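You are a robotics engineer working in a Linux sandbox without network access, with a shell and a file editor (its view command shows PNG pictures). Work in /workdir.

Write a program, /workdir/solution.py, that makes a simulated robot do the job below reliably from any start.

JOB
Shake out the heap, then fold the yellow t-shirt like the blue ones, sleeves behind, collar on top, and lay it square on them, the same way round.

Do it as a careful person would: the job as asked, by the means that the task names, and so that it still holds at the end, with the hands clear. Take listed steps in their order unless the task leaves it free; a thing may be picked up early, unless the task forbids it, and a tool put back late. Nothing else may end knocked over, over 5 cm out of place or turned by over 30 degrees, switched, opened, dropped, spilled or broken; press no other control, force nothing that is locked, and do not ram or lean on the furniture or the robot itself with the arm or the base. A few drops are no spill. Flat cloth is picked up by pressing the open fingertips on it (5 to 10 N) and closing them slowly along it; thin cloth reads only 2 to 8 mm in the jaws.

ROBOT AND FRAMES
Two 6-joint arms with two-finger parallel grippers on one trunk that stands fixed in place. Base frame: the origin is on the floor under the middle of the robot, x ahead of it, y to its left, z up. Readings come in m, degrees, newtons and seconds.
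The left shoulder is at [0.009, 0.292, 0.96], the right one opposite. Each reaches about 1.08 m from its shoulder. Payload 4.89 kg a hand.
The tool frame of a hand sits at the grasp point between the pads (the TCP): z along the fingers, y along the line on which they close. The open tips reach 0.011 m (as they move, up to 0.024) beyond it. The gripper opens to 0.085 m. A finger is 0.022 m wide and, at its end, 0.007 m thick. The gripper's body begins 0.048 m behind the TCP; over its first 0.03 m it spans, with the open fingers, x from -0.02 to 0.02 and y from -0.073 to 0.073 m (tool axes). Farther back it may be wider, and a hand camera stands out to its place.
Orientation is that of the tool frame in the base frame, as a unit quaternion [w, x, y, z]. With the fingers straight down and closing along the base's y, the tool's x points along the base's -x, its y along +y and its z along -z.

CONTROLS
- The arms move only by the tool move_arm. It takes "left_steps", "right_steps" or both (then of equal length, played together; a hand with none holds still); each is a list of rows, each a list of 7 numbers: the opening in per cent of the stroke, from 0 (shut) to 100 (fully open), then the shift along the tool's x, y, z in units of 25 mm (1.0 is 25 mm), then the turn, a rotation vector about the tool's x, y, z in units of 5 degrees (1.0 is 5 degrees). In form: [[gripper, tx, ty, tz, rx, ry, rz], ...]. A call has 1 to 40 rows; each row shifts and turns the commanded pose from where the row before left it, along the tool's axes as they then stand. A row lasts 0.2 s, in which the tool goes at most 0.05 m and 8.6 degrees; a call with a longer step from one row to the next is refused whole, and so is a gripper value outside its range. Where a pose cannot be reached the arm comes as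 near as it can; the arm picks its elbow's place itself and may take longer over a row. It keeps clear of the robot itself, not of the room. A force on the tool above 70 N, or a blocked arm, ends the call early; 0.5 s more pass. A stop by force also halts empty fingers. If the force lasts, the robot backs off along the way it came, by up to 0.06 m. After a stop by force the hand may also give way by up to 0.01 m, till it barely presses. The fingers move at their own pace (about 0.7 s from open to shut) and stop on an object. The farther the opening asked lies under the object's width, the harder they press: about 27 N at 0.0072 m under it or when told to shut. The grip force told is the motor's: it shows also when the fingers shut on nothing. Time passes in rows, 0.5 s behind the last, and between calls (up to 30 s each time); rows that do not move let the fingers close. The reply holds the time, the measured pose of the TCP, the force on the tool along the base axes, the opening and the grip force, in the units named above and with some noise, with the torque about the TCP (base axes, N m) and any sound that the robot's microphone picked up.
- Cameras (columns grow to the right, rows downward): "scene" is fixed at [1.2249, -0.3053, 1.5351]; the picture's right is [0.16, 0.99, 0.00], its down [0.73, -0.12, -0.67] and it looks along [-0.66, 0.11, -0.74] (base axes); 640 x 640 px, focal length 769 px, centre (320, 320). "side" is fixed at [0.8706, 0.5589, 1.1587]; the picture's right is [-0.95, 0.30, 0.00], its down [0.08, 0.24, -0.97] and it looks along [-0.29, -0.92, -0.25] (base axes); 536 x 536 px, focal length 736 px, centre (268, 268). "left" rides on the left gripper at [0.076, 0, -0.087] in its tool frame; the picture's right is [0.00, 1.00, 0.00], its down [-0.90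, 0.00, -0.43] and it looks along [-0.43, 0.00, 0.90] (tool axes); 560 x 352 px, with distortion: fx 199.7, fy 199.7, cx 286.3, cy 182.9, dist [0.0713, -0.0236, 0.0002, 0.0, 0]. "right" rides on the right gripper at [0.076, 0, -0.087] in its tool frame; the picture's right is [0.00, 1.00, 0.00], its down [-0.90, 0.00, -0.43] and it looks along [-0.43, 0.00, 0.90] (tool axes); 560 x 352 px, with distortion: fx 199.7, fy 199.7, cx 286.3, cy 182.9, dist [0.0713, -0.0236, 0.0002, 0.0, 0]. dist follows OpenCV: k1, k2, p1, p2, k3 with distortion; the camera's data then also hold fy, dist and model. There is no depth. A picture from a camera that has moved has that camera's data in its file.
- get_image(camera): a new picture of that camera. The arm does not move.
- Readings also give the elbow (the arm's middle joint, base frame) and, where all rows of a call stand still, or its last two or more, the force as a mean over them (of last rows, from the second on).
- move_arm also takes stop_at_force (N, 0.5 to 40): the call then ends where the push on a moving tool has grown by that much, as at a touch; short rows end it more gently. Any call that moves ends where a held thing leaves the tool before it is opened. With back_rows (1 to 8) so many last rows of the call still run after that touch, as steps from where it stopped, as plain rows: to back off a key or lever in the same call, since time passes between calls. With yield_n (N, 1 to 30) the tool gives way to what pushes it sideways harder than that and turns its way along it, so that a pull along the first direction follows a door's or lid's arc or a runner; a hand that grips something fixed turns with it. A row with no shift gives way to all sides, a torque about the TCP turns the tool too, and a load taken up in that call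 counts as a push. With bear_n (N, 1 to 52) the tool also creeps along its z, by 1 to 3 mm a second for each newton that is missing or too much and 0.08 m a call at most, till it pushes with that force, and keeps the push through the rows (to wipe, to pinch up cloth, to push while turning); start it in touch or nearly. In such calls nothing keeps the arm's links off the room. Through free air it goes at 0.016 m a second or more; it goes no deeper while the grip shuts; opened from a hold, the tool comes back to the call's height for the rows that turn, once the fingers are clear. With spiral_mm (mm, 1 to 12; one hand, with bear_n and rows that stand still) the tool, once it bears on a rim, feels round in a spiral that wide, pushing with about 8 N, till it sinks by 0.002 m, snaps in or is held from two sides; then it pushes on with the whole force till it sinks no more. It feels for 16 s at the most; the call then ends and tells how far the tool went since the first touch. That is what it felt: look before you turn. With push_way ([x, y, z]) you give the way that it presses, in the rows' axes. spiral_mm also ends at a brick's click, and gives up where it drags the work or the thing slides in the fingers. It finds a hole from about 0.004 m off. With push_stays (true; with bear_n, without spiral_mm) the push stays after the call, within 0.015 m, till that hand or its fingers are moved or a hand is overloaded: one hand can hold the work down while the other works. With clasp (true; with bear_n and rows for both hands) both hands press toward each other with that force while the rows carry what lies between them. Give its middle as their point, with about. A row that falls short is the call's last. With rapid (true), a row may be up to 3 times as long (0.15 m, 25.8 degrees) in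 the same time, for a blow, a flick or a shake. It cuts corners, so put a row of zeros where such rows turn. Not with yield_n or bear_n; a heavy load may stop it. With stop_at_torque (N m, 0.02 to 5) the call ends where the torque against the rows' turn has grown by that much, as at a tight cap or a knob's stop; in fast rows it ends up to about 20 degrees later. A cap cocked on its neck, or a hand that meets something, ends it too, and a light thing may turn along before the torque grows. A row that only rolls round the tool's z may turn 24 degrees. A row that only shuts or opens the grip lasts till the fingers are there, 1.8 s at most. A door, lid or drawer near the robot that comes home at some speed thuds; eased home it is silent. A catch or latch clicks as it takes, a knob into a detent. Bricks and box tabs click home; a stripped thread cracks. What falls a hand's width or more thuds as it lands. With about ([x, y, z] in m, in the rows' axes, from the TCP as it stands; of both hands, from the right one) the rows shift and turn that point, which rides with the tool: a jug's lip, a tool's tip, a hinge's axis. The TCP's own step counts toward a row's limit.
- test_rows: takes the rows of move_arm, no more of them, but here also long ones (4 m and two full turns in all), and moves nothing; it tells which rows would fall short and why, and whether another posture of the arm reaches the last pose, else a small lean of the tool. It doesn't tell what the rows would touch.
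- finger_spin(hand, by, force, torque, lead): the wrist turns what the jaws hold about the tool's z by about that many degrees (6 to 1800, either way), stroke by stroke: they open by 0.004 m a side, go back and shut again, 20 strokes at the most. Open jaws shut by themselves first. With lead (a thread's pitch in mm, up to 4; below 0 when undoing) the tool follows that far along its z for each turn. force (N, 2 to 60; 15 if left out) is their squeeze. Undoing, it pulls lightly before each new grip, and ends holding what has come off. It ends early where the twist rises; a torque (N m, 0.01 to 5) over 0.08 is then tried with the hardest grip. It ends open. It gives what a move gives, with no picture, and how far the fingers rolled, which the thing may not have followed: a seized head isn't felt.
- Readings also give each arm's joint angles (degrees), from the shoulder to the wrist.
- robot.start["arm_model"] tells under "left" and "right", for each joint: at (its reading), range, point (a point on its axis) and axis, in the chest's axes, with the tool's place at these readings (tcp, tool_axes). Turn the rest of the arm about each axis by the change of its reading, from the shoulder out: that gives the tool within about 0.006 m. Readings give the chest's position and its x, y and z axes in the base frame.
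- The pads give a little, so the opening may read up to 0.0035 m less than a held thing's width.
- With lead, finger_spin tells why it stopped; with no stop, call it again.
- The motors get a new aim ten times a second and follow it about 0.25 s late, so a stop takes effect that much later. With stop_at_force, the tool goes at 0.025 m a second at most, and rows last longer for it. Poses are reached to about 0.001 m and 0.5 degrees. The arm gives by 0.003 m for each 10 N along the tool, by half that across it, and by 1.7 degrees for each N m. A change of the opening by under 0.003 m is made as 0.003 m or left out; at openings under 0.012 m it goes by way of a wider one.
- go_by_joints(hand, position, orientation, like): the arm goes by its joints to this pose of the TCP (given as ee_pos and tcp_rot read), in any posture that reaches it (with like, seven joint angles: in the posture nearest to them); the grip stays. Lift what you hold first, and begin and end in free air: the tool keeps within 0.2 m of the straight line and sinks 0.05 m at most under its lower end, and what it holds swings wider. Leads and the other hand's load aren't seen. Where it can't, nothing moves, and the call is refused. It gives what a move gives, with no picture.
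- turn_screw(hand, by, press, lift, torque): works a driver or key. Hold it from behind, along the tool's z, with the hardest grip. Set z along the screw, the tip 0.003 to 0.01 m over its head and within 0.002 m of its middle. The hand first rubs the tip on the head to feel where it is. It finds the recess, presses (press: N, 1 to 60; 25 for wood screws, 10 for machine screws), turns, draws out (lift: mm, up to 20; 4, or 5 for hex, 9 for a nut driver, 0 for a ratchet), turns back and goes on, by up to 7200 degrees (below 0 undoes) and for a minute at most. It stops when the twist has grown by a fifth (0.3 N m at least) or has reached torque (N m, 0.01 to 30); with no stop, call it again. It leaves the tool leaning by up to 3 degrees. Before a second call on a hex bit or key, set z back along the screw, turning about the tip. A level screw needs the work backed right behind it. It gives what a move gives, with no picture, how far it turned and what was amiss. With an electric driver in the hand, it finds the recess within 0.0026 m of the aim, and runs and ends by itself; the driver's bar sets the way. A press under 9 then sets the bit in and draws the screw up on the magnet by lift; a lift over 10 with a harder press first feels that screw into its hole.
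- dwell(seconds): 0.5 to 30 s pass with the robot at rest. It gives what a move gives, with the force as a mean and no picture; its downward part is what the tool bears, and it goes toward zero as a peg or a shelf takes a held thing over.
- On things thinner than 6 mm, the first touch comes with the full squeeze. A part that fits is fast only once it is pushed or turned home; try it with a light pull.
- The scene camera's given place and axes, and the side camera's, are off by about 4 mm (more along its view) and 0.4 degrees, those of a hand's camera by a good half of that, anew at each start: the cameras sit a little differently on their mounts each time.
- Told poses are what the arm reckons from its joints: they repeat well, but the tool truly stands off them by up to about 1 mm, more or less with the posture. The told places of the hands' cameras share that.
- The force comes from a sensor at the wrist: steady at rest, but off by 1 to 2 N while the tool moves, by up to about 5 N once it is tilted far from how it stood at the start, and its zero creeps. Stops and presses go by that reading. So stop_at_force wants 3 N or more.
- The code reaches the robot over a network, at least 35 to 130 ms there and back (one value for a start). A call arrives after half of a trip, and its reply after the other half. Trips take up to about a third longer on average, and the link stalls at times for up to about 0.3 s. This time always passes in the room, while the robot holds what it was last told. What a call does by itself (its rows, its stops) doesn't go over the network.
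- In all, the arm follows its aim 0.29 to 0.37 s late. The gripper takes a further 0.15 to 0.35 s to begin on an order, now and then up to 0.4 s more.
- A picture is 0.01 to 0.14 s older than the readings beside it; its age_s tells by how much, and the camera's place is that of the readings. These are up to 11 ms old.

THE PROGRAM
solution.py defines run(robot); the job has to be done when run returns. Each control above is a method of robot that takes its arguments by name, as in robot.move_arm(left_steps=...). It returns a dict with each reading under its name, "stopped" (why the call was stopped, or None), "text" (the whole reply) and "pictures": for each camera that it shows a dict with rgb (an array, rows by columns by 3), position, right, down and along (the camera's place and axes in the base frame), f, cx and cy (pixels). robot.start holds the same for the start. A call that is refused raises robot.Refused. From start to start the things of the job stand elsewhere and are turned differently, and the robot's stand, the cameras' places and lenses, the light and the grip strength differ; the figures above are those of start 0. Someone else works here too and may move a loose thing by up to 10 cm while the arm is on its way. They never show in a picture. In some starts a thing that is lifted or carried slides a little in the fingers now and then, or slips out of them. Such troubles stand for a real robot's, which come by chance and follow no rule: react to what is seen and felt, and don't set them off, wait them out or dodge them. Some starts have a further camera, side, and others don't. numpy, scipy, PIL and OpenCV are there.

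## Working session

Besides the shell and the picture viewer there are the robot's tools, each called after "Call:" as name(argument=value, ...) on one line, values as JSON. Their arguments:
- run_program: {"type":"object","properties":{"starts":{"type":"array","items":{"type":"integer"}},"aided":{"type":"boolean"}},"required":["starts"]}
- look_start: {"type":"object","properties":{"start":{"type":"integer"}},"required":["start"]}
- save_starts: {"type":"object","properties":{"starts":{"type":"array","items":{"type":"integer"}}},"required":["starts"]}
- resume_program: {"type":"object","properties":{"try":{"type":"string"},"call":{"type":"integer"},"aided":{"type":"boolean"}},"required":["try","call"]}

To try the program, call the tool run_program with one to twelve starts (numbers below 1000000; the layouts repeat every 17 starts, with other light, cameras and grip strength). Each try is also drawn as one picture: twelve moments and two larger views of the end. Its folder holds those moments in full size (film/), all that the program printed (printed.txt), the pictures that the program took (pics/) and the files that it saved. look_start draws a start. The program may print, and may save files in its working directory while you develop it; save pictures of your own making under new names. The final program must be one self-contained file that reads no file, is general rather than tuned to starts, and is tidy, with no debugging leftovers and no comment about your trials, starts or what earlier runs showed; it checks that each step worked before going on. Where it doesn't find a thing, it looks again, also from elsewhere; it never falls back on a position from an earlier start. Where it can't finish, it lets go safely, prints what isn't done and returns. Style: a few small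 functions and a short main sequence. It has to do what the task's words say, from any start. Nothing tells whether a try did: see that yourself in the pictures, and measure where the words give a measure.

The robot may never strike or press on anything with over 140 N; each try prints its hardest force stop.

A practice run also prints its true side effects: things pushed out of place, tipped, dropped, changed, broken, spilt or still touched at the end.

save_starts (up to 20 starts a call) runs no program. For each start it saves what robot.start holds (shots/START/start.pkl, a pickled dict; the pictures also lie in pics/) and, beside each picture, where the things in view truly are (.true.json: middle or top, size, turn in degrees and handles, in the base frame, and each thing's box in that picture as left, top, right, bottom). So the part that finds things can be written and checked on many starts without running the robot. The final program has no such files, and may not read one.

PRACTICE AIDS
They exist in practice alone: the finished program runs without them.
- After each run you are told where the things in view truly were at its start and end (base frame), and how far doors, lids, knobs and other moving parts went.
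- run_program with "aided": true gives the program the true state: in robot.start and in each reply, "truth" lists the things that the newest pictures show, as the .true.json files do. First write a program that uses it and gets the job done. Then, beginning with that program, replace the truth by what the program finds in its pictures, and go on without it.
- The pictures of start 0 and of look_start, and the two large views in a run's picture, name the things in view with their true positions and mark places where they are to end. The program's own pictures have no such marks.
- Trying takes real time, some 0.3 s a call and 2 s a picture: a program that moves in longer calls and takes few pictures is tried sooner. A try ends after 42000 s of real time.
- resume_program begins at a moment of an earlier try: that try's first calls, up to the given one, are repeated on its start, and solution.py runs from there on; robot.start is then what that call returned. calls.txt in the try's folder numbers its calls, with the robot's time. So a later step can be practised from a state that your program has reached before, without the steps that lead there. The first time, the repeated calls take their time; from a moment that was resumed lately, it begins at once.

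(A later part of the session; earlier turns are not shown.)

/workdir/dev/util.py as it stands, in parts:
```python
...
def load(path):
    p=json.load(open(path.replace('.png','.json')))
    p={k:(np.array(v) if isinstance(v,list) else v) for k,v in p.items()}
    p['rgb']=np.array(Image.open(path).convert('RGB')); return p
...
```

```bash
cd /workdir/dev; cat job.py
```

```text
# ---------------------------------------------------------------- the job

AHEAD = np.array([1.0, 0.0])
CUFF_SPAN = 0.39        # a little less than the shirt measures between the held cuffs


def survey(arms):
    """The pile, and where the shirt lies. Tells the arms of the pile and of the wall behind the table."""
    pictures = look(arms, (0.6, -0.05), left=above((0.55, 0.3), 0.58), right=above((0.55, -0.15), 0.58))
    shirt = footprint(pictures, 0.02) or footprint(look(arms, (0.55, 0.6), left=above((0.55, 0.6), 0.58)), 0.02)
    if not shirt:
        raise Trouble("the yellow shirt is not to be seen")
    pile = find_pile(arms, pictures)
    wall = max(0.87, GRID[shirt["mask"]][:, 0].max() + 0.015)
    arms.blocks = [(pile["middle"], pile["along"], np.array([pile["length"], pile["width"]]) / 2, TABLE + PILE_HEIGHT),
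                   (np.array([wall + 0.5, 0]), AHEAD, np.array([0.5, 2]), TABLE + 0.18)]
    log("pile", pile["middle"], pile["along"], pile["length"], pile["width"], "shirt", shirt["middle"], "wall", wall)  # DEV
    return pile, shirt["middle"]


def find_pile(arms, pictures):
    """Look at the blue shirts from straight above."""
    for height in (0.42, 0.5, 0.58):
        views = [from_above(picture, PILE_HEIGHT) for picture in pictures]
        blue = pieces(np.any([colours(rgb)["blue"] & seen for rgb, seen in views], 0), 0.008)
        place = GRID[blue[0]].mean(0) if blue else np.array([0.55, 0.0])
        pictures = look(arms, place, right=above(place - (0.02, 0), height))
        pile = pile_in(pictures)
        if pile:
            return pile
    raise Trouble("the blue shirts are not to be seen")


def see_shirt(arms, place, eye=0.56, height=0.003):
    """The whole shirt, seen from above."""
    hand = "left" if place[1] > -0.05 else "right"
    for eye in (eye, 0.56, 0.62):
        shirt = footprint(look(arms, place, **{hand: above(place - (0.08 * eye, 0), eye)}), height)
        if shirt and shirt["whole"]:
            return shirt
        place = shirt["middle"] - (0.03, 0) if shirt else place
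    raise Trouble("the yellow shirt is not to be seen")


def lane_beside(pile):
    """The line to the left of the pile on which the spread shirt, sleeves near and hem far, has room."""
    x, y = pile["outline"].T
    least = np.max(y + np.where(x < 0.52, 0.225, 0.172))
    return max(0.2, least, min(0.48, least + 0.03))


def corner_spot(corner):
    return dict(at=corner["at"] + 0.028 * corner["inward"], way=left_of(corner["inward"]), slide=0.005, play=80, tilt=0, height=0.003, opening=0.034)


def lay_down(arms, lane, span):
    """Trail what hangs from the hands onto the table, toward the robot, and let go."""
    arms.move(abreast(0.67, lane, 0.31, span, **UPRIGHT), abreast(0.365, lane, 0.025, span, **UPRIGHT))
    release(arms, HANDS, opening=0.045)


def shake_out(arms, place, lane):
    """Lift the heap by the two corners that lie farthest apart, spread it, shake it and lay it down; gives its place."""
    shirt = footprint(look(arms, place, left=above(place + (-0.08, 0.13), 0.33), right=above(place + (-0.03, -0.15), 0.33)))
    corners = corners_of(shirt["mask"]) if shirt else []
    pairs = [(a, b) for a in corners for b in corners if a["at"][1] > b["at"][1]]
    if not pairs:
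        raise Trouble("no corners of the shirt are to be seen")
    pair = max(pairs, key=lambda p: np.linalg.norm(p[0]["at"] - p[1]["at"]) + 0.02 * (p[0]["likeness"] + p[1]["likeness"]))
    log("corners", pair)  # DEV
    pinch(arms, dict(shirt, heaped=True), {hand: corner_spot(corner) for hand, corner in zip(HANDS, pair)})
    hang = abreast(0.6, lane, 0.44, min(CUFF_SPAN, span_of(arms) + 0.1), **UPRIGHT)
    for hand, corner, other in zip(HANDS, pair, (-90, 90)):
        hang[hand]["yaw"] = np.clip(arms.pose[hand]["yaw"] + wrap(other - heading(corner["inward"])), -90, 110)
    arms.move({h: dict(at=arms.at(h) + (-0.04, 0, 0.28)) for h in HANDS}, hang)
    span = stretch(arms, CUFF_SPAN)
    high, low = (dict(abreast(0.6, lane, height, span), rigid=True) for height in (0.44, 0.33))
    arms.move(low, low, high, high, low, low, high, high, rapid=True)
    lay_down(arms, lane, span)
    return np.array([0.48, lane])


def lay_out(arms, shirt, hem, lane):
    """Lift the shirt by the corners of its hem till it hangs free and trail it out flat, away from the robot; gives its place."""
    ends = hem["corners"]
    pinch(arms, shirt, {hand: dict(edge_spot(end + 0.015 * unit(other - end), hem["along"], play=50), yaw=-90)
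                        for hand, end, other in zip(HANDS, ends, ends[::-1])})
    span = span_of(arms)
    yaws = {h: arms.pose[h]["yaw"] + wrap(90 - heading(ends[0] - ends[1])) for h in HANDS}
    limit = farthest(arms, lane, yaws, 44)
    end = min(0.755, limit - 0.01)
    log("hem end", end)  # DEV
    hang = {hand: dict(pose, yaw=yaws[hand]) for hand, pose in abreast(max(0.27, end - 0.44), lane, 0.47, span, **UPRIGHT).items()}
    arms.move(abreast(between(arms)[0] - 0.08, lane, 0.25, span, **UPRIGHT), hang)
    arms.move(shifted(arms, (0, 0), -0.05, rows=2), abreast(end - 0.06, lane, 0.035, span, **UPRIGHT))
    arms.move(dict(abreast(end, lane, 0.009, span, **UPRIGHT), step=0.03))
    release(arms, HANDS, AHEAD, wipe=min(0.02, limit - end - 0.008))
    return np.array([end - 0.2, lane])


def lies_flat(shirt, hem):
    """Whether the shirt lies on its face with all of its body spread out."""
    mask, middle, along = shirt["mask"], hem["middle"], hem["along"]
    log("flat", shirt["printed"], along, extent(mask, middle, along, 0.08), cover(mask, middle, along, (0.015, 0.36), (-0.135, 0.135)))  # DEV
    return not shirt["printed"] and along @ AHEAD < -0.9 and extent(mask, middle, along, 0.08) > 0.4 \
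        and cover(mask, middle, along, (0.015, 0.36), (-0.135, 0.135)) > 0.98


def spread(arms, place, lane):
    """Shake the heap out and lay the shirt flat on its face on the lane; gives its place and its width."""
    shaken = False
    for _ in range(7):
        shirt = see_shirt(arms, place)
        hem, place = shaken and find_hem(shirt["mask"]), shirt["middle"]
        if hem and lies_flat(shirt, hem):
            return place, 2 * hem["half"]
        try:
            place, shaken = lay_out(arms, shirt, hem, lane) if hem else shake_out(arms, place, lane), True
        except Missed as missed:
            log("missed", missed)  # DEV
    raise Trouble("the shirt would not lie flat")


def fold_in(arms, place, side, mark, width):
    """Turn in the left (1) or right (-1) edge at mark from the hem, so that the shirt is that wide there."""
    shirt = see_shirt(arms, place)
    corner, along = side_edge(shirt["mask"], -side * left_of(AHEAD), np.linspace(0.04, 0.2 if side < 0 else 0.34, 7))
    out, cells = -side * left_of(along), GRID[shirt["mask"]] - corner
    root = corner + max(mark, cells[np.argmax(cells @ (out - along))] @ along + 0.02) * along
    reach = extent(shirt["mask"], root, out)
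    log("fold in", side, mark, "corner", corner, along, "reach", reach, "to", width)  # DEV
    if reach > width + 0.015:
        turn_over(arms, shirt, root + reach * out, corner + mark * along + (2 * width - reach) * out, -out, 0.02 if mark > 0.2 else V.get("flap_last", 0.013))


def fold_sides(arms, place, body, width):
    """Turn each sleeve onto the back, and after it the hem's corner on its side."""
    for side, remaining in ((-1, (body + width) / 2), (1, width)):
        retried(fold_in, arms, place, side, 0.3, remaining)
        retried(fold_in, arms, place, side, 0.018, remaining + V.get("hem_wider", 0.003))


def end_spots(shirt, band, bite, aside, height):
    """Spots for the two hands on the near end of the band."""
    way = band["along"]
    middle, _, _ = middle_line(shirt["mask"], band["middle"] - (band["length"] / 2 - 0.04) * way, way, (0, 0.02, 0.04, 0.06))
    lines = [middle + side * aside * left_of(way) for side in (1, -1)]
    reach = [extent(shirt["mask"], line, -way) for line in lines]
    return {hand: dict(edge_spot(line - max(reach) * way, way, bite + np.ptp(reach), height, 40, V.get("tilt", 6)), yaw=yaw)
            for hand, line, yaw in zip(HANDS, lines, (-90, 90))}


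def hem_seen(arms, way):
    """The middle of the hem, which lies ahead of the hands."""
    lying = footprint([arms.picture(hand) for hand in HANDS], 0.008)
    ahead = extent(lying["mask"], between(arms), way, 0.05) if lying else 0
    if not 0.04 < ahead < 0.3:
        raise Trouble("the hem is not where it should be")
    left, right = (extent(lying["mask"], between(arms) + (ahead - 0.02) * way, side * left_of(way)) for side in (1, -1))
    log("hem seen", between(arms) + ahead * way, "ahead", ahead, "left", left, "right", right)  # DEV
    return between(arms) + ahead * way + np.clip((left - right) / 2, -0.03, 0.03) * left_of(way)


def fold_top(arms, place):
    """Lay the collar half over the hem half, drawing the hem within reach on the way; gives the place of the packet."""
    shirt = see_shirt(arms, place)
    band = band_of(shirt["mask"], AHEAD)
    log("band", band)  # DEV
    if band["length"] < 0.39 or np.abs(band["widths"] - 0.18).max() > 0.04:
        raise Trouble("the sides are not folded in evenly")
    way, hem = band["along"], band["middle"] + band["length"] / 2 * band["along"]
    pinch(arms, shirt, end_spots(shirt, band, V.get("top_bite", 0.036), V.get("top_grab", 0.07), 0.003))
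    start, grips = between(arms), {h: arms.at(h)[:2] - between(arms) for h in HANDS}

    def over(point, height):
        return dict({h: dict(at=above(point + grip, height), **UPRIGHT) for h, grip in grips.items()}, step=0.03)

    limit = farthest(arms, hem[1], {h: arms.pose[h]["yaw"] for h in HANDS}, 51) - 0.04
    apex = V.get("apex", 0.2)
    aim = hem - max(0.01, hem[0] - limit) * way
    log("top limit", limit, aim)  # DEV
    arms.move(over(start, 0.08))
    for _ in range(3):
        arms.move(over(aim - 0.29 * way, apex), over(aim - 0.2 * way, apex))
        hem = hem_seen(arms, way)
        if hem[0] < limit + 0.015:
            break
        aim = aim - (hem[0] - limit) * way
    arms.move(over(hem - 0.1 * way, V.get("mid", 0.13)))
    end = hem_seen(arms, way) + V.get("over", 0.0) * way
    arms.move(over(end - 0.035 * way, 0.06), over(end, V.get("top_last", 0.012)))
    release(arms, HANDS, way, wipe=0.02, opening=0.022)
    return end - 0.08 * way


def stack(arms, place, pile):
    """Lift the packet by its fold and trail it onto the pile, from the pile's collar to its fold; gives the pile."""
    shirt = see_shirt(arms, place, 0.45, 0.012)
    band = band_of(shirt["mask"], AHEAD)
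    log("packet", band, shirt["printed"])  # DEV
    if not shirt["printed"] or band["length"] > 0.28 or band["width"] > 0.24:
        raise Trouble("the top is not folded over as it should be")
    way, length = band["along"], band["length"]
    pinch(arms, shirt, end_spots(shirt, band, V.get("bite", 0.034), V.get("grab", 0.064), 0.006))
    axes = np.c_[way, left_of(way)]
    held = {h: dict(at=(arms.at(h)[:2] - between(arms)) @ axes + (0, (between(arms) - band["middle"]) @ left_of(way)),
                    yaw=arms.pose[h]["yaw"] - heading(way)) for h in HANDS}

    def over_pile(ahead, height, **rest):
        axes = np.c_[pile["along"], left_of(pile["along"])]
        return dict({h: dict(at=above(pile["middle"] + axes @ (grip["at"] + (ahead, 0)), PILE_HEIGHT + height),
                             yaw=grip["yaw"] + heading(pile["along"]), **UPRIGHT) for h, grip in held.items()}, **rest)

    hang, end = length - 0.025, V.get("end_in", 0.039) - length / 2
    arms.move(shifted(arms, 0.08 * way, 0.14), shifted(arms, 0.1 * way, hang + 0.08), over_pile(length / 2 + 0.05, hang + 0.035))
    now = pile_in([arms.picture(hand) for hand in HANDS])
    log("pile now", now and (now["middle"] - pile["middle"], heading(now["along"]) - heading(pile["along"]), now["length"], now["width"]))  # DEV
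    if now and np.linalg.norm(now["middle"] - pile["middle"]) > 0.02:
        pile = dict(now, along=np.sign(now["along"] @ pile["along"]) * now["along"])
        arms.move(over_pile(length / 2 + 0.05, hang + 0.035))
    arms.move(over_pile(length / 2 + 0.05, hang - 0.015, step=0.03), over_pile(length / 2 - 0.04, hang - 0.025, step=0.03),
              over_pile(end + 0.03, 0.05, step=0.03), over_pile(end, V.get("last", 0.018), step=0.02))
    release(arms, HANDS, -pile["along"], wipe=V.get("last_wipe", 0.015), opening=0.03)
    return pile


def misfit(arms, pile):
    """How far the shirt's edges lie from those of the pile."""
    place = pile["middle"]
    shirt = footprint(look(arms, place, right=above(place - (0.03, 0), 0.42)), PILE_HEIGHT + 0.016)
    box = box_of(shirt["mask"], pile["along"])
    print("off", (box["middle"] - pile["middle"]) @ np.c_[pile["along"], left_of(pile["along"])], "size", round(box["length"], 3), round(box["width"], 3),
          "fill", round(shirt["mask"].sum() * CELL ** 2 / box["length"] / box["width"], 3))
    arms.picture("scene")


def run(robot):
    setup(robot)  # DEV
    arms = Arms(robot)
    try:
        pile, place = survey(arms)
        log("lane", lane_beside(pile))  # DEV
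        place, body = spread(arms, place, lane_beside(pile))
        fold_sides(arms, place, body, pile["width"] + V.get("wider", -0.006))
        place = retried(fold_top, arms, place)
        pile = retried(stack, arms, place, find_pile(arms, [arms.picture("left")]))
        misfit(arms, pile)
    except Trouble as trouble:
        print("trouble", trouble)
        arms.picture("left"); arms.picture("scene")
```

```bash
cd /workdir; cat dev/ends.py dev/sheet.py dev/util.py; ls runs | tail -30; ls runs/014_start22 runs/014_start22/pics | head -80; grep -v "^\[" runs/014_start22/log.txt | grep -v "   pic\|changed\|corners" | cut -c1-260
```

```text
import sys,glob,os,re,subprocess
# ends.py out run...  : strip, packet, final top view, final scene for each run
out=sys.argv[1]; items=[]
for run in sys.argv[2:]:
    fs=sorted(glob.glob(f'/workdir/runs/{run}/pics/*.png')); import json
    P=[(int(os.path.basename(f)[:3]),os.path.basename(f)[4:-4],json.load(open(f[:-3]+'json'))['position'][2]) for f in fs]
    high=[p[0] for p in P if p[1]=='left' and p[2]>1.25 and p[0]>0]
    mid=[p[0] for p in P if p[1]=='left' and 1.17<p[2]<1.21 and p[0]>high[-1]]
    last=[p[0] for p in P if p[1]=='right'][-1]
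    items.append(f"{run}:{high[-1]}@0.745@0.26,{mid[-1] if mid else high[-1]}@0.755,{last}@0.797,-1")
subprocess.run(['python','/workdir/dev/sheet.py',out,'4',os.environ.get('SZ','380')]+items)
import sys,glob,os,numpy as np,cv2
from util import *
# usage: sheet.py out cols size item...   item = run:idx[@z[@R]] (top view for hand cams with @z, else raw picture)
out,cols,size=sys.argv[1],int(sys.argv[2]),int(sys.argv[3]); ims=[]
for a in sys.argv[4:]:
    run,_,sels=a.partition(':')
    fs=sorted(glob.glob(f'/workdir/runs/{run}/pics/*.png'))
    for sel in sels.split(','):
        sel,*zr=sel.split('@'); k=int(sel)
        f=fs[k] if k<0 else [f for f in fs if int(os.path.basename(f)[:3])==k][0]
        p=load(f)
        if zr:
            z=float(zr[0]); R=float(zr[1]) if len(zr)>1 else 0.16
            big=top(p,z,0.1,1.1,-0.5,1.1,0.004).astype(float); m=((np.minimum(big[...,0],big[...,1])-big[...,2])/(big.max(-1)+12)>0.25)&(big[...,0]>big[...,1])
            n,lab,st,cen=cv2.connectedComponentsWithStats(m.astype(np.uint8)); c=p['position'][:2]
            if n>1:
                i=1+np.argmax(st[1:,4]); x,y,w,h=st[i,:4]; c=np.array([1.1-(y+h/2)*0.004,1.1-(x+w/2)*0.004])
            box=(c[0]-R,c[0]+R,c[1]-R,c[1]+R); res=2*R/size
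            im=grid(top(p,z,*box,res),*box,res)[:size,:size]
        else:
            im=p['rgb']; h,w=im.shape[:2]; 
            if w>h: im=im[:,(w-h)//2:(w+h)//2]
            im=cv2.resize(im,(size,size),interpolation=cv2.INTER_AREA if h>size else cv2.INTER_CUBIC)
        im=np.ascontiguousarray(im); cv2.putText(im,f'{run} {os.path.basename(f)[:-4]}',(30,im.shape[0]-6),0,0.45,(0,0,255),1); ims.append(im)
montage(ims,cols,out)
import numpy as np, cv2, json, pickle
from PIL import Image
def project(pic, P):
    P=np.asarray(P,float); d=P-np.asarray(pic['position'])
    x=d@np.asarray(pic['right']); y=d@np.asarray(pic['down']); z=d@np.asarray(pic['along'])
    zz=np.maximum(z,1e-3); a=x/zz; b=y/zz
    ok=z>0.02
    if 'dist' in pic:
        k1,k2,p1,p2,k3=pic['dist']; r2=a*a+b*b
        ok&=r2<3.0
        g=1+k1*r2+k2*r2**2+k3*r2**3
        a,b=a*g+2*p1*a*b+p2*(r2+2*a*a), b*g+p1*(r2+2*b*b)+2*p2*a*b
    u=pic['f']*a+pic['cx']; v=pic.get('fy',pic['f'])*b+pic['cy']
    return np.where(ok,u,-1e4),np.where(ok,v,-1e4)
def top(pic,z=0.74,x0=0.1,x1=1.15,y0=-0.6,y1=1.2,res=0.002):
    # image: up = +x, left = +y
    xs=np.arange(x1,x0,-res); ys=np.arange(y1,y0,-res)
    X,Y=np.meshgrid(xs,ys,indexing='ij')
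    u,v=project(pic,np.stack([X,Y,np.full_like(X,z)],-1))
    return cv2.remap(pic['rgb'],u.astype(np.float32),v.astype(np.float32),cv2.INTER_LINEAR)
def grid(im,x0=0.1,x1=1.15,y0=-0.6,y1=1.2,res=0.002,step=0.1):
    im=im.copy()
    for x in np.arange(np.ceil(x0/step)*step,x1,step):
        r=int(round((x1-x)/res)); 
        cv2.putText(im,f'{x:.2f}',(2,r),0,0.35,(255,0,0),1)
        for y in np.arange(np.ceil(y0/step)*step,y1,step):
            c=int(round((y1-y)/res)); cv2.drawMarker(im,(c,r),(255,0,0),cv2.MARKER_CROSS,5,1)
    for y in np.arange(np.ceil(y0/step)*step,y1,step):
        c=int(round((y1-y)/res)); cv2.putText(im,f'{y:.1f}',(c-8,10),0,0.35,(255,0,0),1)
    return im
def load(path):
    p=json.load(open(path.replace('.png','.json')))
    p={k:(np.array(v) if isinstance(v,list) else v) for k,v in p.items()}
    p['rgb']=np.array(Image.open(path).convert('RGB')); return p
def montage(ims,cols,path,scale=1):
    h=max(i.shape[0] for i in ims); w=max(i.shape[1] for i in ims)
    rows=(len(ims)+cols-1)//cols
    M=np.zeros((rows*h,cols*w,3),np.uint8)
    for k,i in enumerate(ims):
        if i.ndim==2: i=np.dstack([i]*3)
        M[k//cols*h:k//cols*h+i.shape[0],k%cols*w:k%cols*w+i.shape[1]]=i
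    if scale!=1: M=cv2.resize(M,None,fx=scale,fy=scale,interpolation=cv2.INTER_AREA if scale<1 else cv2.INTER_CUBIC)
    Image.fromarray(M).save(path)
006_start7
007_start4
008_start4
009_start4
010_start4
011_start4
012_start0
012_start10
012_start12
012_start16
012_start4
012_start5
012_start7
012_start9
013_start0
013_start10
013_start12
013_start16
013_start4
013_start5
013_start7
013_start9
014_start17
014_start18
014_start21
014_start22
014_start24
014_start26
014_start29
014_start33
runs/014_start22:
calls.txt
film
film.png
log.txt
pics
printed.txt
solution.py

runs/014_start22/pics:
000_left.json
000_left.png
000_right.json
000_right.png
000_scene.json
000_scene.png
000_side.json
000_side.png
002_left.json
002_left.png
003_right.json
003_right.png
006_right.json
006_right.png
009_left.json
009_left.png
011_left.json
011_left.png
012_right.json
012_right.png
015_left.json
015_left.png
016_right.json
016_right.png
032_left.json
032_left.png
034_left.json
034_left.png
035_right.json
035_right.png
049_left.json
049_left.png
051_left.json
051_left.png
053_left.json
053_left.png
061_left.json
061_left.png
064_left.json
064_left.png
071_left.json
071_left.png
074_left.json
074_left.png
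081_left.json
081_left.png
084_left.json
084_left.png
091_left.json
091_left.png
094_left.json
094_left.png
095_right.json
095_right.png
101_left.json
101_left.png
102_right.json
102_right.png
104_left.json
104_left.png
105_right.json
105_right.png
109_left.json
109_left.png
111_right.json
111_right.png
114_right.json
114_right.png
116_left.json
116_left.png
layout 12 {}
pile [0.499 0.164] [0.857 0.516] 0.21052091908454895 0.17762271654605866 shirt [0.799 0.071] wall 0.927000036239624
lane 0.5017662640394398
flat True [-1.  0.] 0.2818263006202818 0.7598039215686274
hem end 0.755
flat False [-1.  0.] 0.4313433301440376 1.0
fold in -1 0.3 corner [0.783 0.661] [-1. -0.] reach 0.3901772147104412 to 0.24614466681083044
fold in -1 0.018 corner [0.798 0.662] [-1.  0.] reach 0.2992032809738542 to 0.24914466681083045
fold in 1 0.3 corner [0.806 0.41 ] [-1.     0.015] reach 0.2789450142086298 to 0.17162271654605865
fold in 1 0.018 corner [0.812 0.409] [-1.     0.017] reach 0.2428322655035878 to 0.17462271654605865
band {'middle': array([0.592, 0.503]), 'along': array([ 0.998, -0.057]), 'length': np.float64(0.4297483035190977), 'width': np.float64(0.1856908581251281), 'widths': array([0.176, 0.176, 0.178, 0.182, 0.186, 0.188, 0.186, 0.184, 0.18 ])}
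top limit 0.6699999999999999 [0.67  0.498]
hem seen [0.675 0.498] ahead 0.20518062824868952 left 0.08761381690785036 right 0.08701595892042026
hem seen [0.674 0.499] ahead 0.09834279783798842 left 0.08731488791413544 right 0.09541527062913001
packet {'middle': array([0.627, 0.491]), 'along': array([0.99 , 0.142]), 'length': np.float64(0.22780731837820745), 'width': np.float64(0.18405822499844549), 'widths': array([0.19 , 0.194, 0.188, 0.182, 0.182, 0.178, 0.176, 0.168, 0.15 ])} True
   infeasible 0.0069 {'left': array([0.539, 0.54 , 0.746]), 'right': array([0.556, 0.424, 0.748])}
   infeasible 0.0008 {'left': array([0.527, 0.541, 0.746]), 'right': array([0.543, 0.424, 0.748])}
   infeasible 0.0028 {'left': array([0.531, 0.541, 0.746]), 'right': array([0.547, 0.424, 0.748])}
   infeasible 0.0049 {'left': array([0.535, 0.541, 0.746]), 'right': array([0.551, 0.424, 0.748])}
   infeasible 0.0069 {'left': array([0.539, 0.54 , 0.746]), 'right': array([0.556, 0.424, 0.748])}
pile now (array([ 0.01 , -0.002]), np.float64(-1.4967784881591797), 0.20484295082092285, 0.1780665625333786)
```

```bash
cd /workdir; python3 dev/ends.py /tmp/e1.png 014_start17 014_start24 014_start21 014_start22
```

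```text
(no output)
```

View /tmp/e1.png

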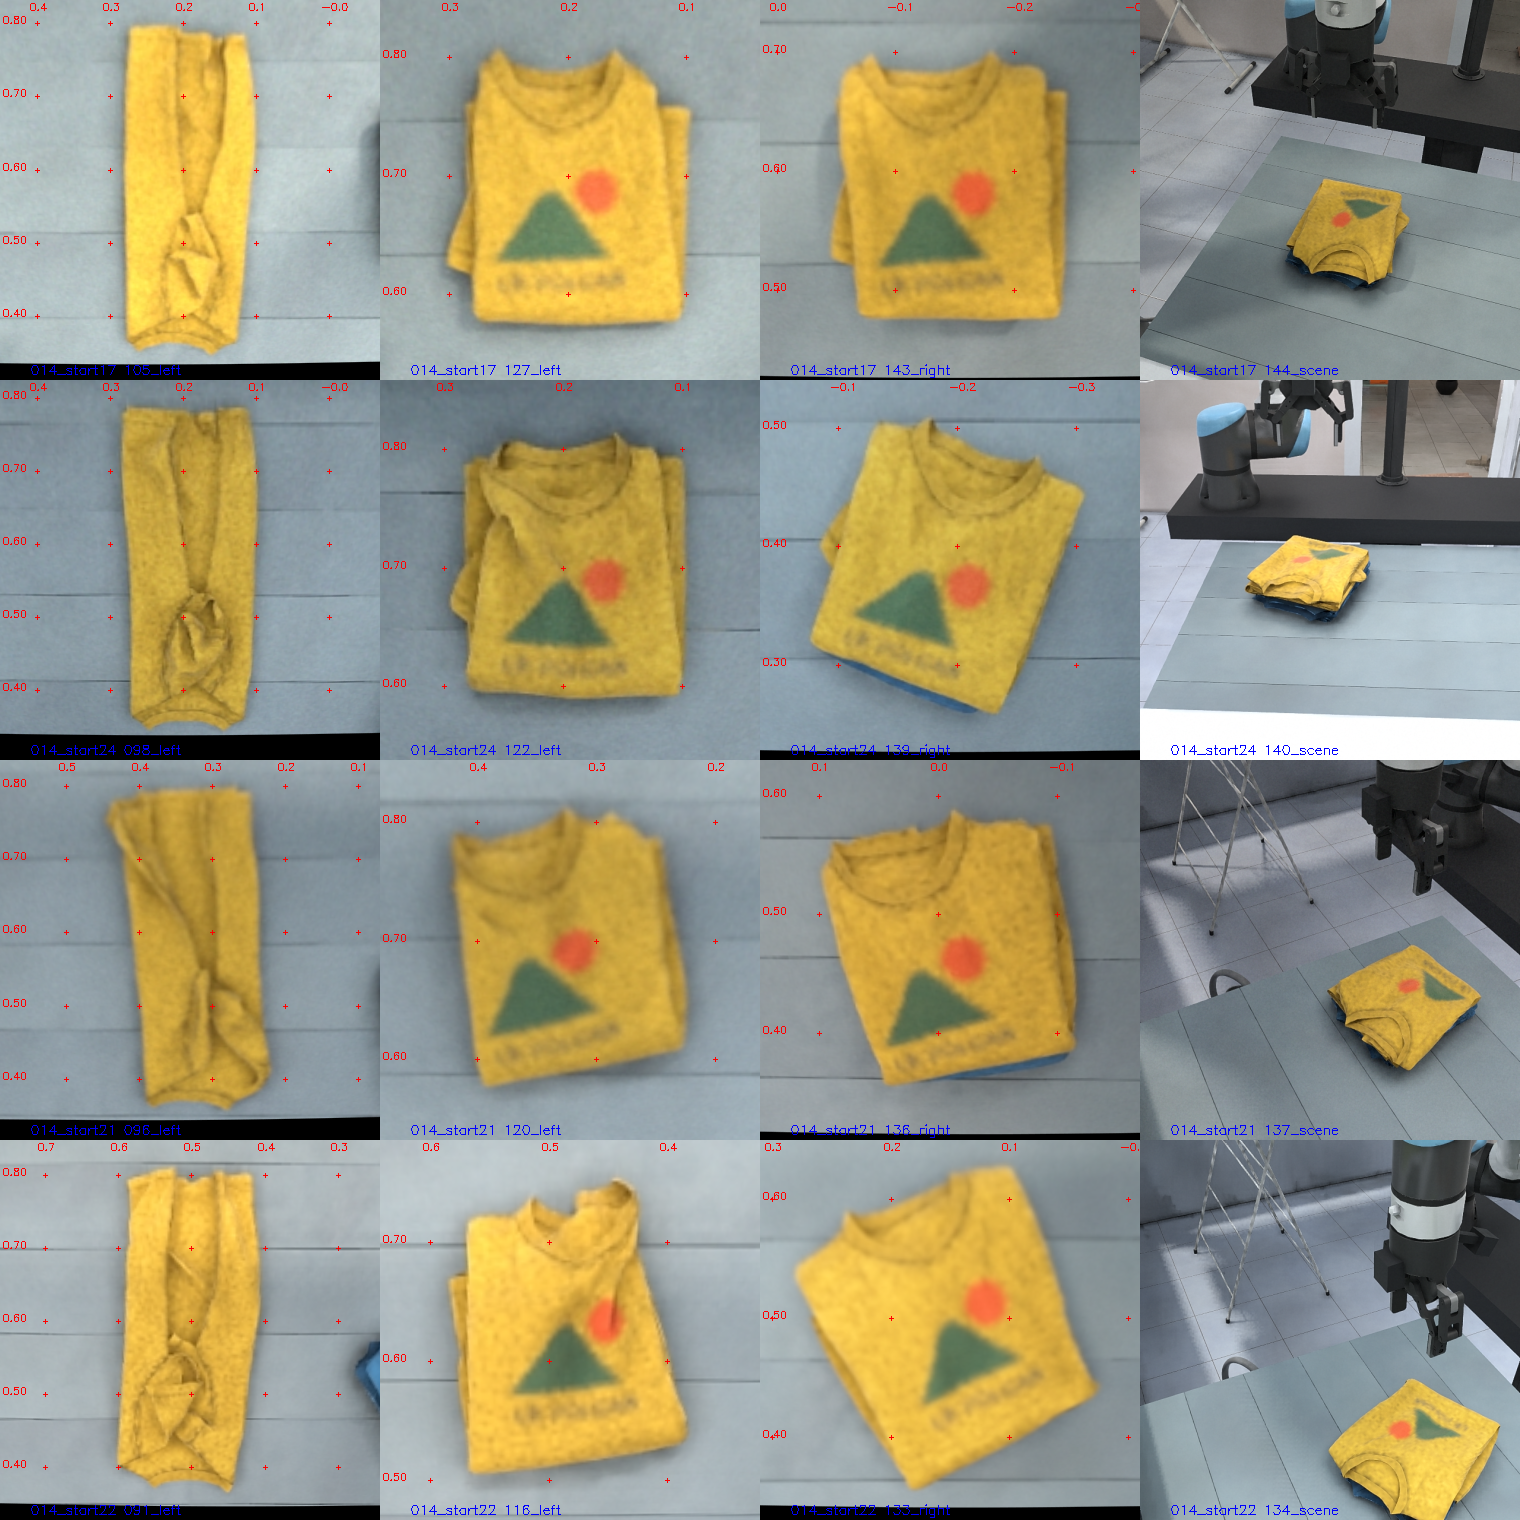

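```bash
cd /workdir; cat > dev/flaps.py <<'EOF'
import sys,glob,os,json,subprocess
# flaps.py out run... : the last five high views of the left camera (flat, after each flap)
out=sys.argv[1]; items=[]
for run in sys.argv[2:]:
    fs=sorted(glob.glob(f'/workdir/runs/{run}/pics/*.png'))
    P=[(int(os.path.basename(f)[:3]),os.path.basename(f)[4:-4],json.load(open(f[:-3]+'json'))['position'][2]) for f in fs]
    high=[p[0] for p in P if p[1]=='left' and p[2]>1.25 and p[0]>0]
    n=int(os.environ.get('N','5'))
    items.append(f"{run}:"+",".join(f"{k}@0.745@0.27" for k in high[-n:]))
subprocess.run(['python','/workdir/dev/sheet.py',out,os.environ.get('N','5'),os.environ.get('SZ','360')]+items)
EOF
python3 dev/flaps.py /tmp/f1.png 014_start17 014_start24 014_start21 014_start22; for r in 17 24 21 22; do grep "fold in\|^flat\|^lane\|^band" runs/014_start$r/log.txt | cut -c1-200; done
```

```text
lane 0.2
flat True [-0.995  0.105] 0.27864759391621546 0.7439148073022313
flat False [-0.999  0.035] 0.4388980740732854 1.0
fold in -1 0.3 corner [0.783 0.363] [-1.     0.027] reach 0.38408697928585 to 0.2494608301747069
fold in -1 0.018 corner [0.785 0.363] [-0.999  0.032] reach 0.28881658382232295 to 0.2524608301747069
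fold in 1 0.3 corner [0.781 0.107] [-1.     0.011] reach 0.29294973446752764 to 0.17196414685249328
fold in 1 0.018 corner [0.788 0.107] [-1.     0.004] reach 0.249651414689988 to 0.17496414685249329
band {'middle': array([0.576, 0.194]), 'along': array([ 1.   , -0.028]), 'length': np.float64(0.44048342133558416), 'width': np.float64(0.17994057177476197), 'widths': array([0.162, 0.168, 0.17 , 0.17
lane 0.2
flat True [-1.  0.] 0.2844737795988359 0.7652129817444219
flat False [-1.  0.] 0.43277038407985136 1.0
fold in -1 0.3 corner [0.781 0.361] [-1.     0.002] reach 0.3783871882546748 to 0.24950337115923563
fold in -1 0.018 corner [0.784 0.359] [-1.     0.011] reach 0.29442105437848903 to 0.2525033711592356
fold in 1 0.3 corner [0.789 0.099] [-1.     0.013] reach 0.3017688545847784 to 0.17167336559295654
fold in 1 0.018 corner [0.788 0.1  ] [-1.     0.005] reach 0.24891564573477962 to 0.17467336559295654
band {'middle': array([0.57, 0.19]), 'along': array([1.   , 0.012]), 'length': np.float64(0.43561281369379884), 'width': np.float64(0.18410430931752012), 'widths': array([0.168, 0.17 , 0.17 , 0.174, 0
lane 0.3308239996567621
flat True [-1.    -0.017] 0.28566908334687163 0.7691007437457742
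flat False [-0.998  0.07 ] 0.4345193669207887 1.0
fold in -1 0.3 corner [0.798 0.494] [-1.    -0.008] reach 0.3651283724619457 to 0.25077197393104883
fold in -1 0.018 corner [0.783 0.494] [-1.    -0.013] reach 0.3181644048369156 to 0.25377197393104883
fold in 1 0.3 corner [0.806 0.244] [-0.999 -0.048] reach 0.2640461449420375 to 0.17173384940624237
fold in 1 0.018 corner [0.799 0.245] [-0.999 -0.055] reach 0.2217209801750676 to 0.17473384940624237
band {'middle': array([0.581, 0.326]), 'along': array([0.996, 0.089]), 'length': np.float64(0.4328705899923176), 'width': np.float64(0.19140432530189652), 'widths': array([0.174, 0.168, 0.172, 0.172, 
lane 0.5017662640394398
flat True [-1.  0.] 0.2818263006202818 0.7598039215686274
flat False [-1.  0.] 0.4313433301440376 1.0
fold in -1 0.3 corner [0.783 0.661] [-1. -0.] reach 0.3901772147104412 to 0.24614466681083044
fold in -1 0.018 corner [0.798 0.662] [-1.  0.] reach 0.2992032809738542 to 0.24914466681083045
fold in 1 0.3 corner [0.806 0.41 ] [-1.     0.015] reach 0.2789450142086298 to 0.17162271654605865
fold in 1 0.018 corner [0.812 0.409] [-1.     0.017] reach 0.2428322655035878 to 0.17462271654605865
band {'middle': array([0.592, 0.503]), 'along': array([ 0.998, -0.057]), 'length': np.float64(0.4297483035190977), 'width': np.float64(0.1856908581251281), 'widths': array([0.176, 0.176, 0.178, 0.182,
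```

View /tmp/f1.png

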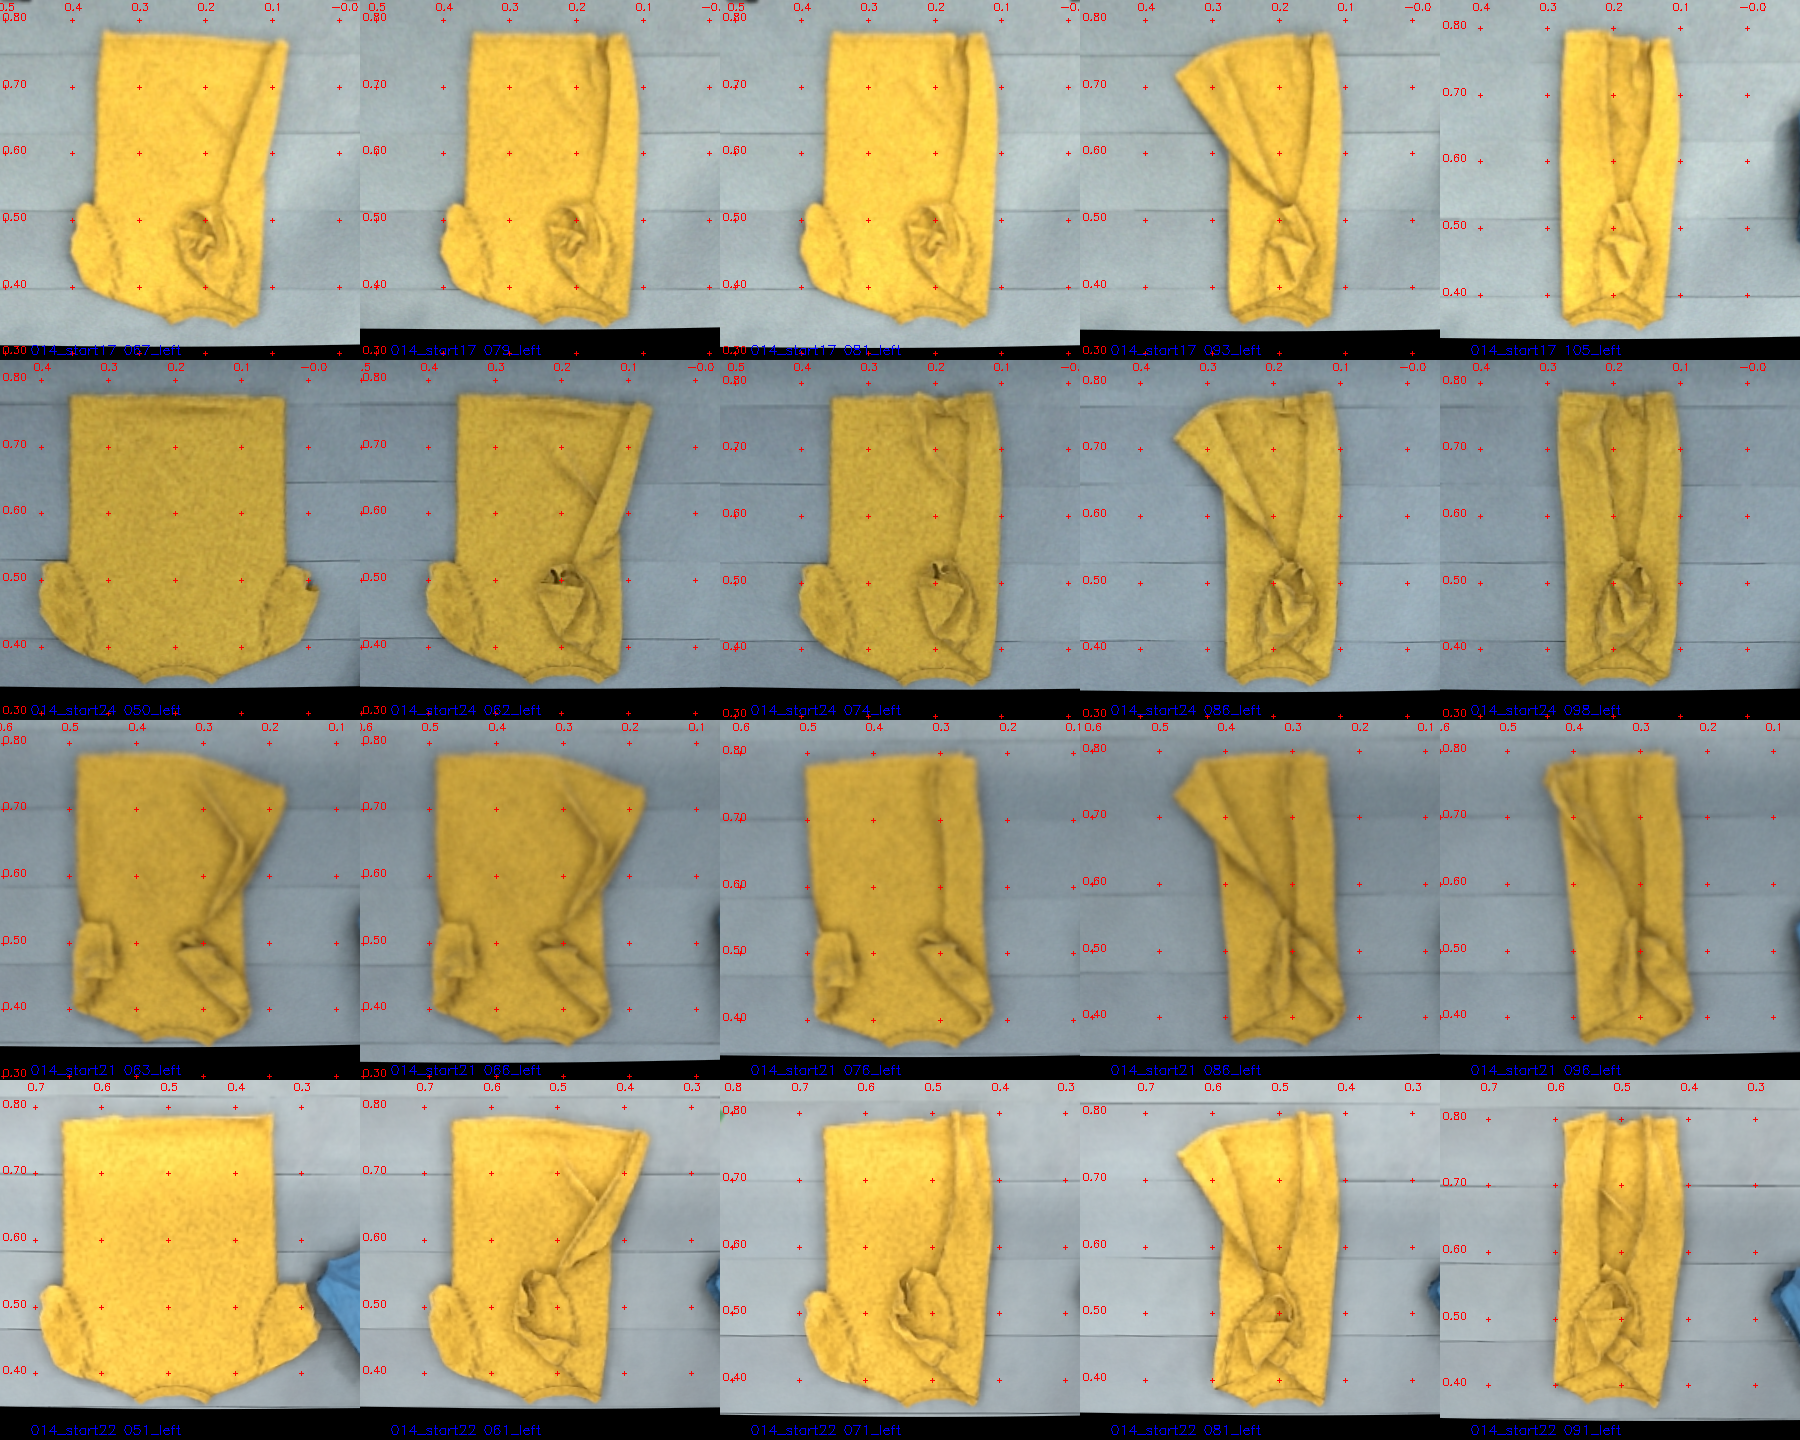

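```bash
cd /workdir; cat > dev/flats.py <<'EOF'
import sys,glob,os,json,subprocess,re
# flats.py out run... : the flat shirt before the first flap
out=sys.argv[1]; items=[]
for run in sys.argv[2:]:
    fs=sorted(glob.glob(f'/workdir/runs/{run}/pics/*.png'))
    P=[(int(os.path.basename(f)[:3]),os.path.basename(f)[4:-4],json.load(open(f[:-3]+'json'))['position'][2]) for f in fs]
    high=[p[0] for p in P if p[1]=='left' and p[2]>1.25 and p[0]>0]
    k=[b for a,b in zip(high,high[1:]) if b-a==2]
    items.append(f"{run}:{k[0] if k else high[-1]}@0.745@0.27")
subprocess.run(['python','/workdir/dev/sheet.py',out,os.environ.get('N','4'),os.environ.get('SZ','420')]+items)
EOF
python3 dev/flats.py /tmp/f2.png 014_start{17,24,21,26,29,33,22,18} 013_start{0,7,5,12,16,9,4,10}; for r in runs/013_start* runs/014_start*; do echo $r $(head -1 $r/log.txt) $(grep "^\[" $r/log.txt | tail -1 | cut -c1-16) $(cat $r/printed.txt | tail -1); done; grep "^\[" runs/014_start17/log.txt | cut -c1-22 | awk 'NR%6==0' | tr '\n' ' '
```

```text
runs/013_start0 layout 0 {} [ 3632s 189.3] off [-0.002 -0.005] size 0.23000001502037049 0.20199998807907105 fill 0.925871711781463
runs/013_start10 layout 10 {} [ 4236s 238.0] off [ 0.002 -0.001] size 0.22831185620973704 0.19878619290521365 fill 0.906462007201808
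runs/013_start12 layout 12 {} [ 2191s 92.5] trouble an arm fell short of its goal
runs/013_start16 layout 16 {} [ 2565s 141.8] trouble the cloth lies out of reach
runs/013_start4 layout 4 {} [ 3543s 191.0] off [0.001 0.005] size 0.22457440478896606 0.18987290574950302 fill 0.9649021126119929
runs/013_start5 layout 5 {} [ 3217s 153.2] trouble an arm fell short of its goal
runs/013_start7 layout 7 {} [ 3593s 185.6] off [ 0.003 -0.004] size 0.23318912140043696 0.21499137227743342 fill 0.890898642005246
runs/013_start9 layout 9 {} [ 3164s 169.4] trouble the cloth slipped out of the fingers
runs/014_start17 layout 0 {'watch': 1} [ 3783s 193.9] off [0.003 0.001] size 0.218 0.194 fill 0.943
runs/014_start18 layout 8 {} [ 1884s 78.8] trouble the cloth lies out of reach
runs/014_start21 layout 5 {} [ 3693s 189.0] off [0.008 0.008] size 0.21 0.195 fill 0.938
runs/014_start22 layout 12 {} [ 3908s 194.4] off [ 0.001 -0.004] size 0.226 0.207 fill 0.927
runs/014_start24 layout 0 {'watch': 1} [ 3952s 187.1] off [0.008 0.001] size 0.209 0.191 fill 0.941
runs/014_start26 layout 4 {'watch': 1, 'flap_last': 0.02} [ 3739s 184.4] off [-0.001 0.011] size 0.214 0.191 fill 0.904
runs/014_start29 layout 8 {} [ 3881s 194.1] off [-0.005 -0.009] size 0.222 0.19 fill 0.935
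runs/014_start33 layout 8 {} [ 2429s 139.7] trouble an arm fell short of its goal
[  173s   25.3]  5r l: [ 1098s   41.6]  7r l: [ 1341s   59.5]  6r l: [ 1789s   71.3]  7r l: [ 1885s   85.3]  6r l: [ 2013s   98.8]  4r l: [ 2142s  111.3]  9r l: [ 2350s  125.6]  9r l: [ 2525s  141.0] 13r l: [ 3021s  154.2]  6r l: [ 3309s  175.1]  6r l: [ 3783s  193.9] 20r l: 
```

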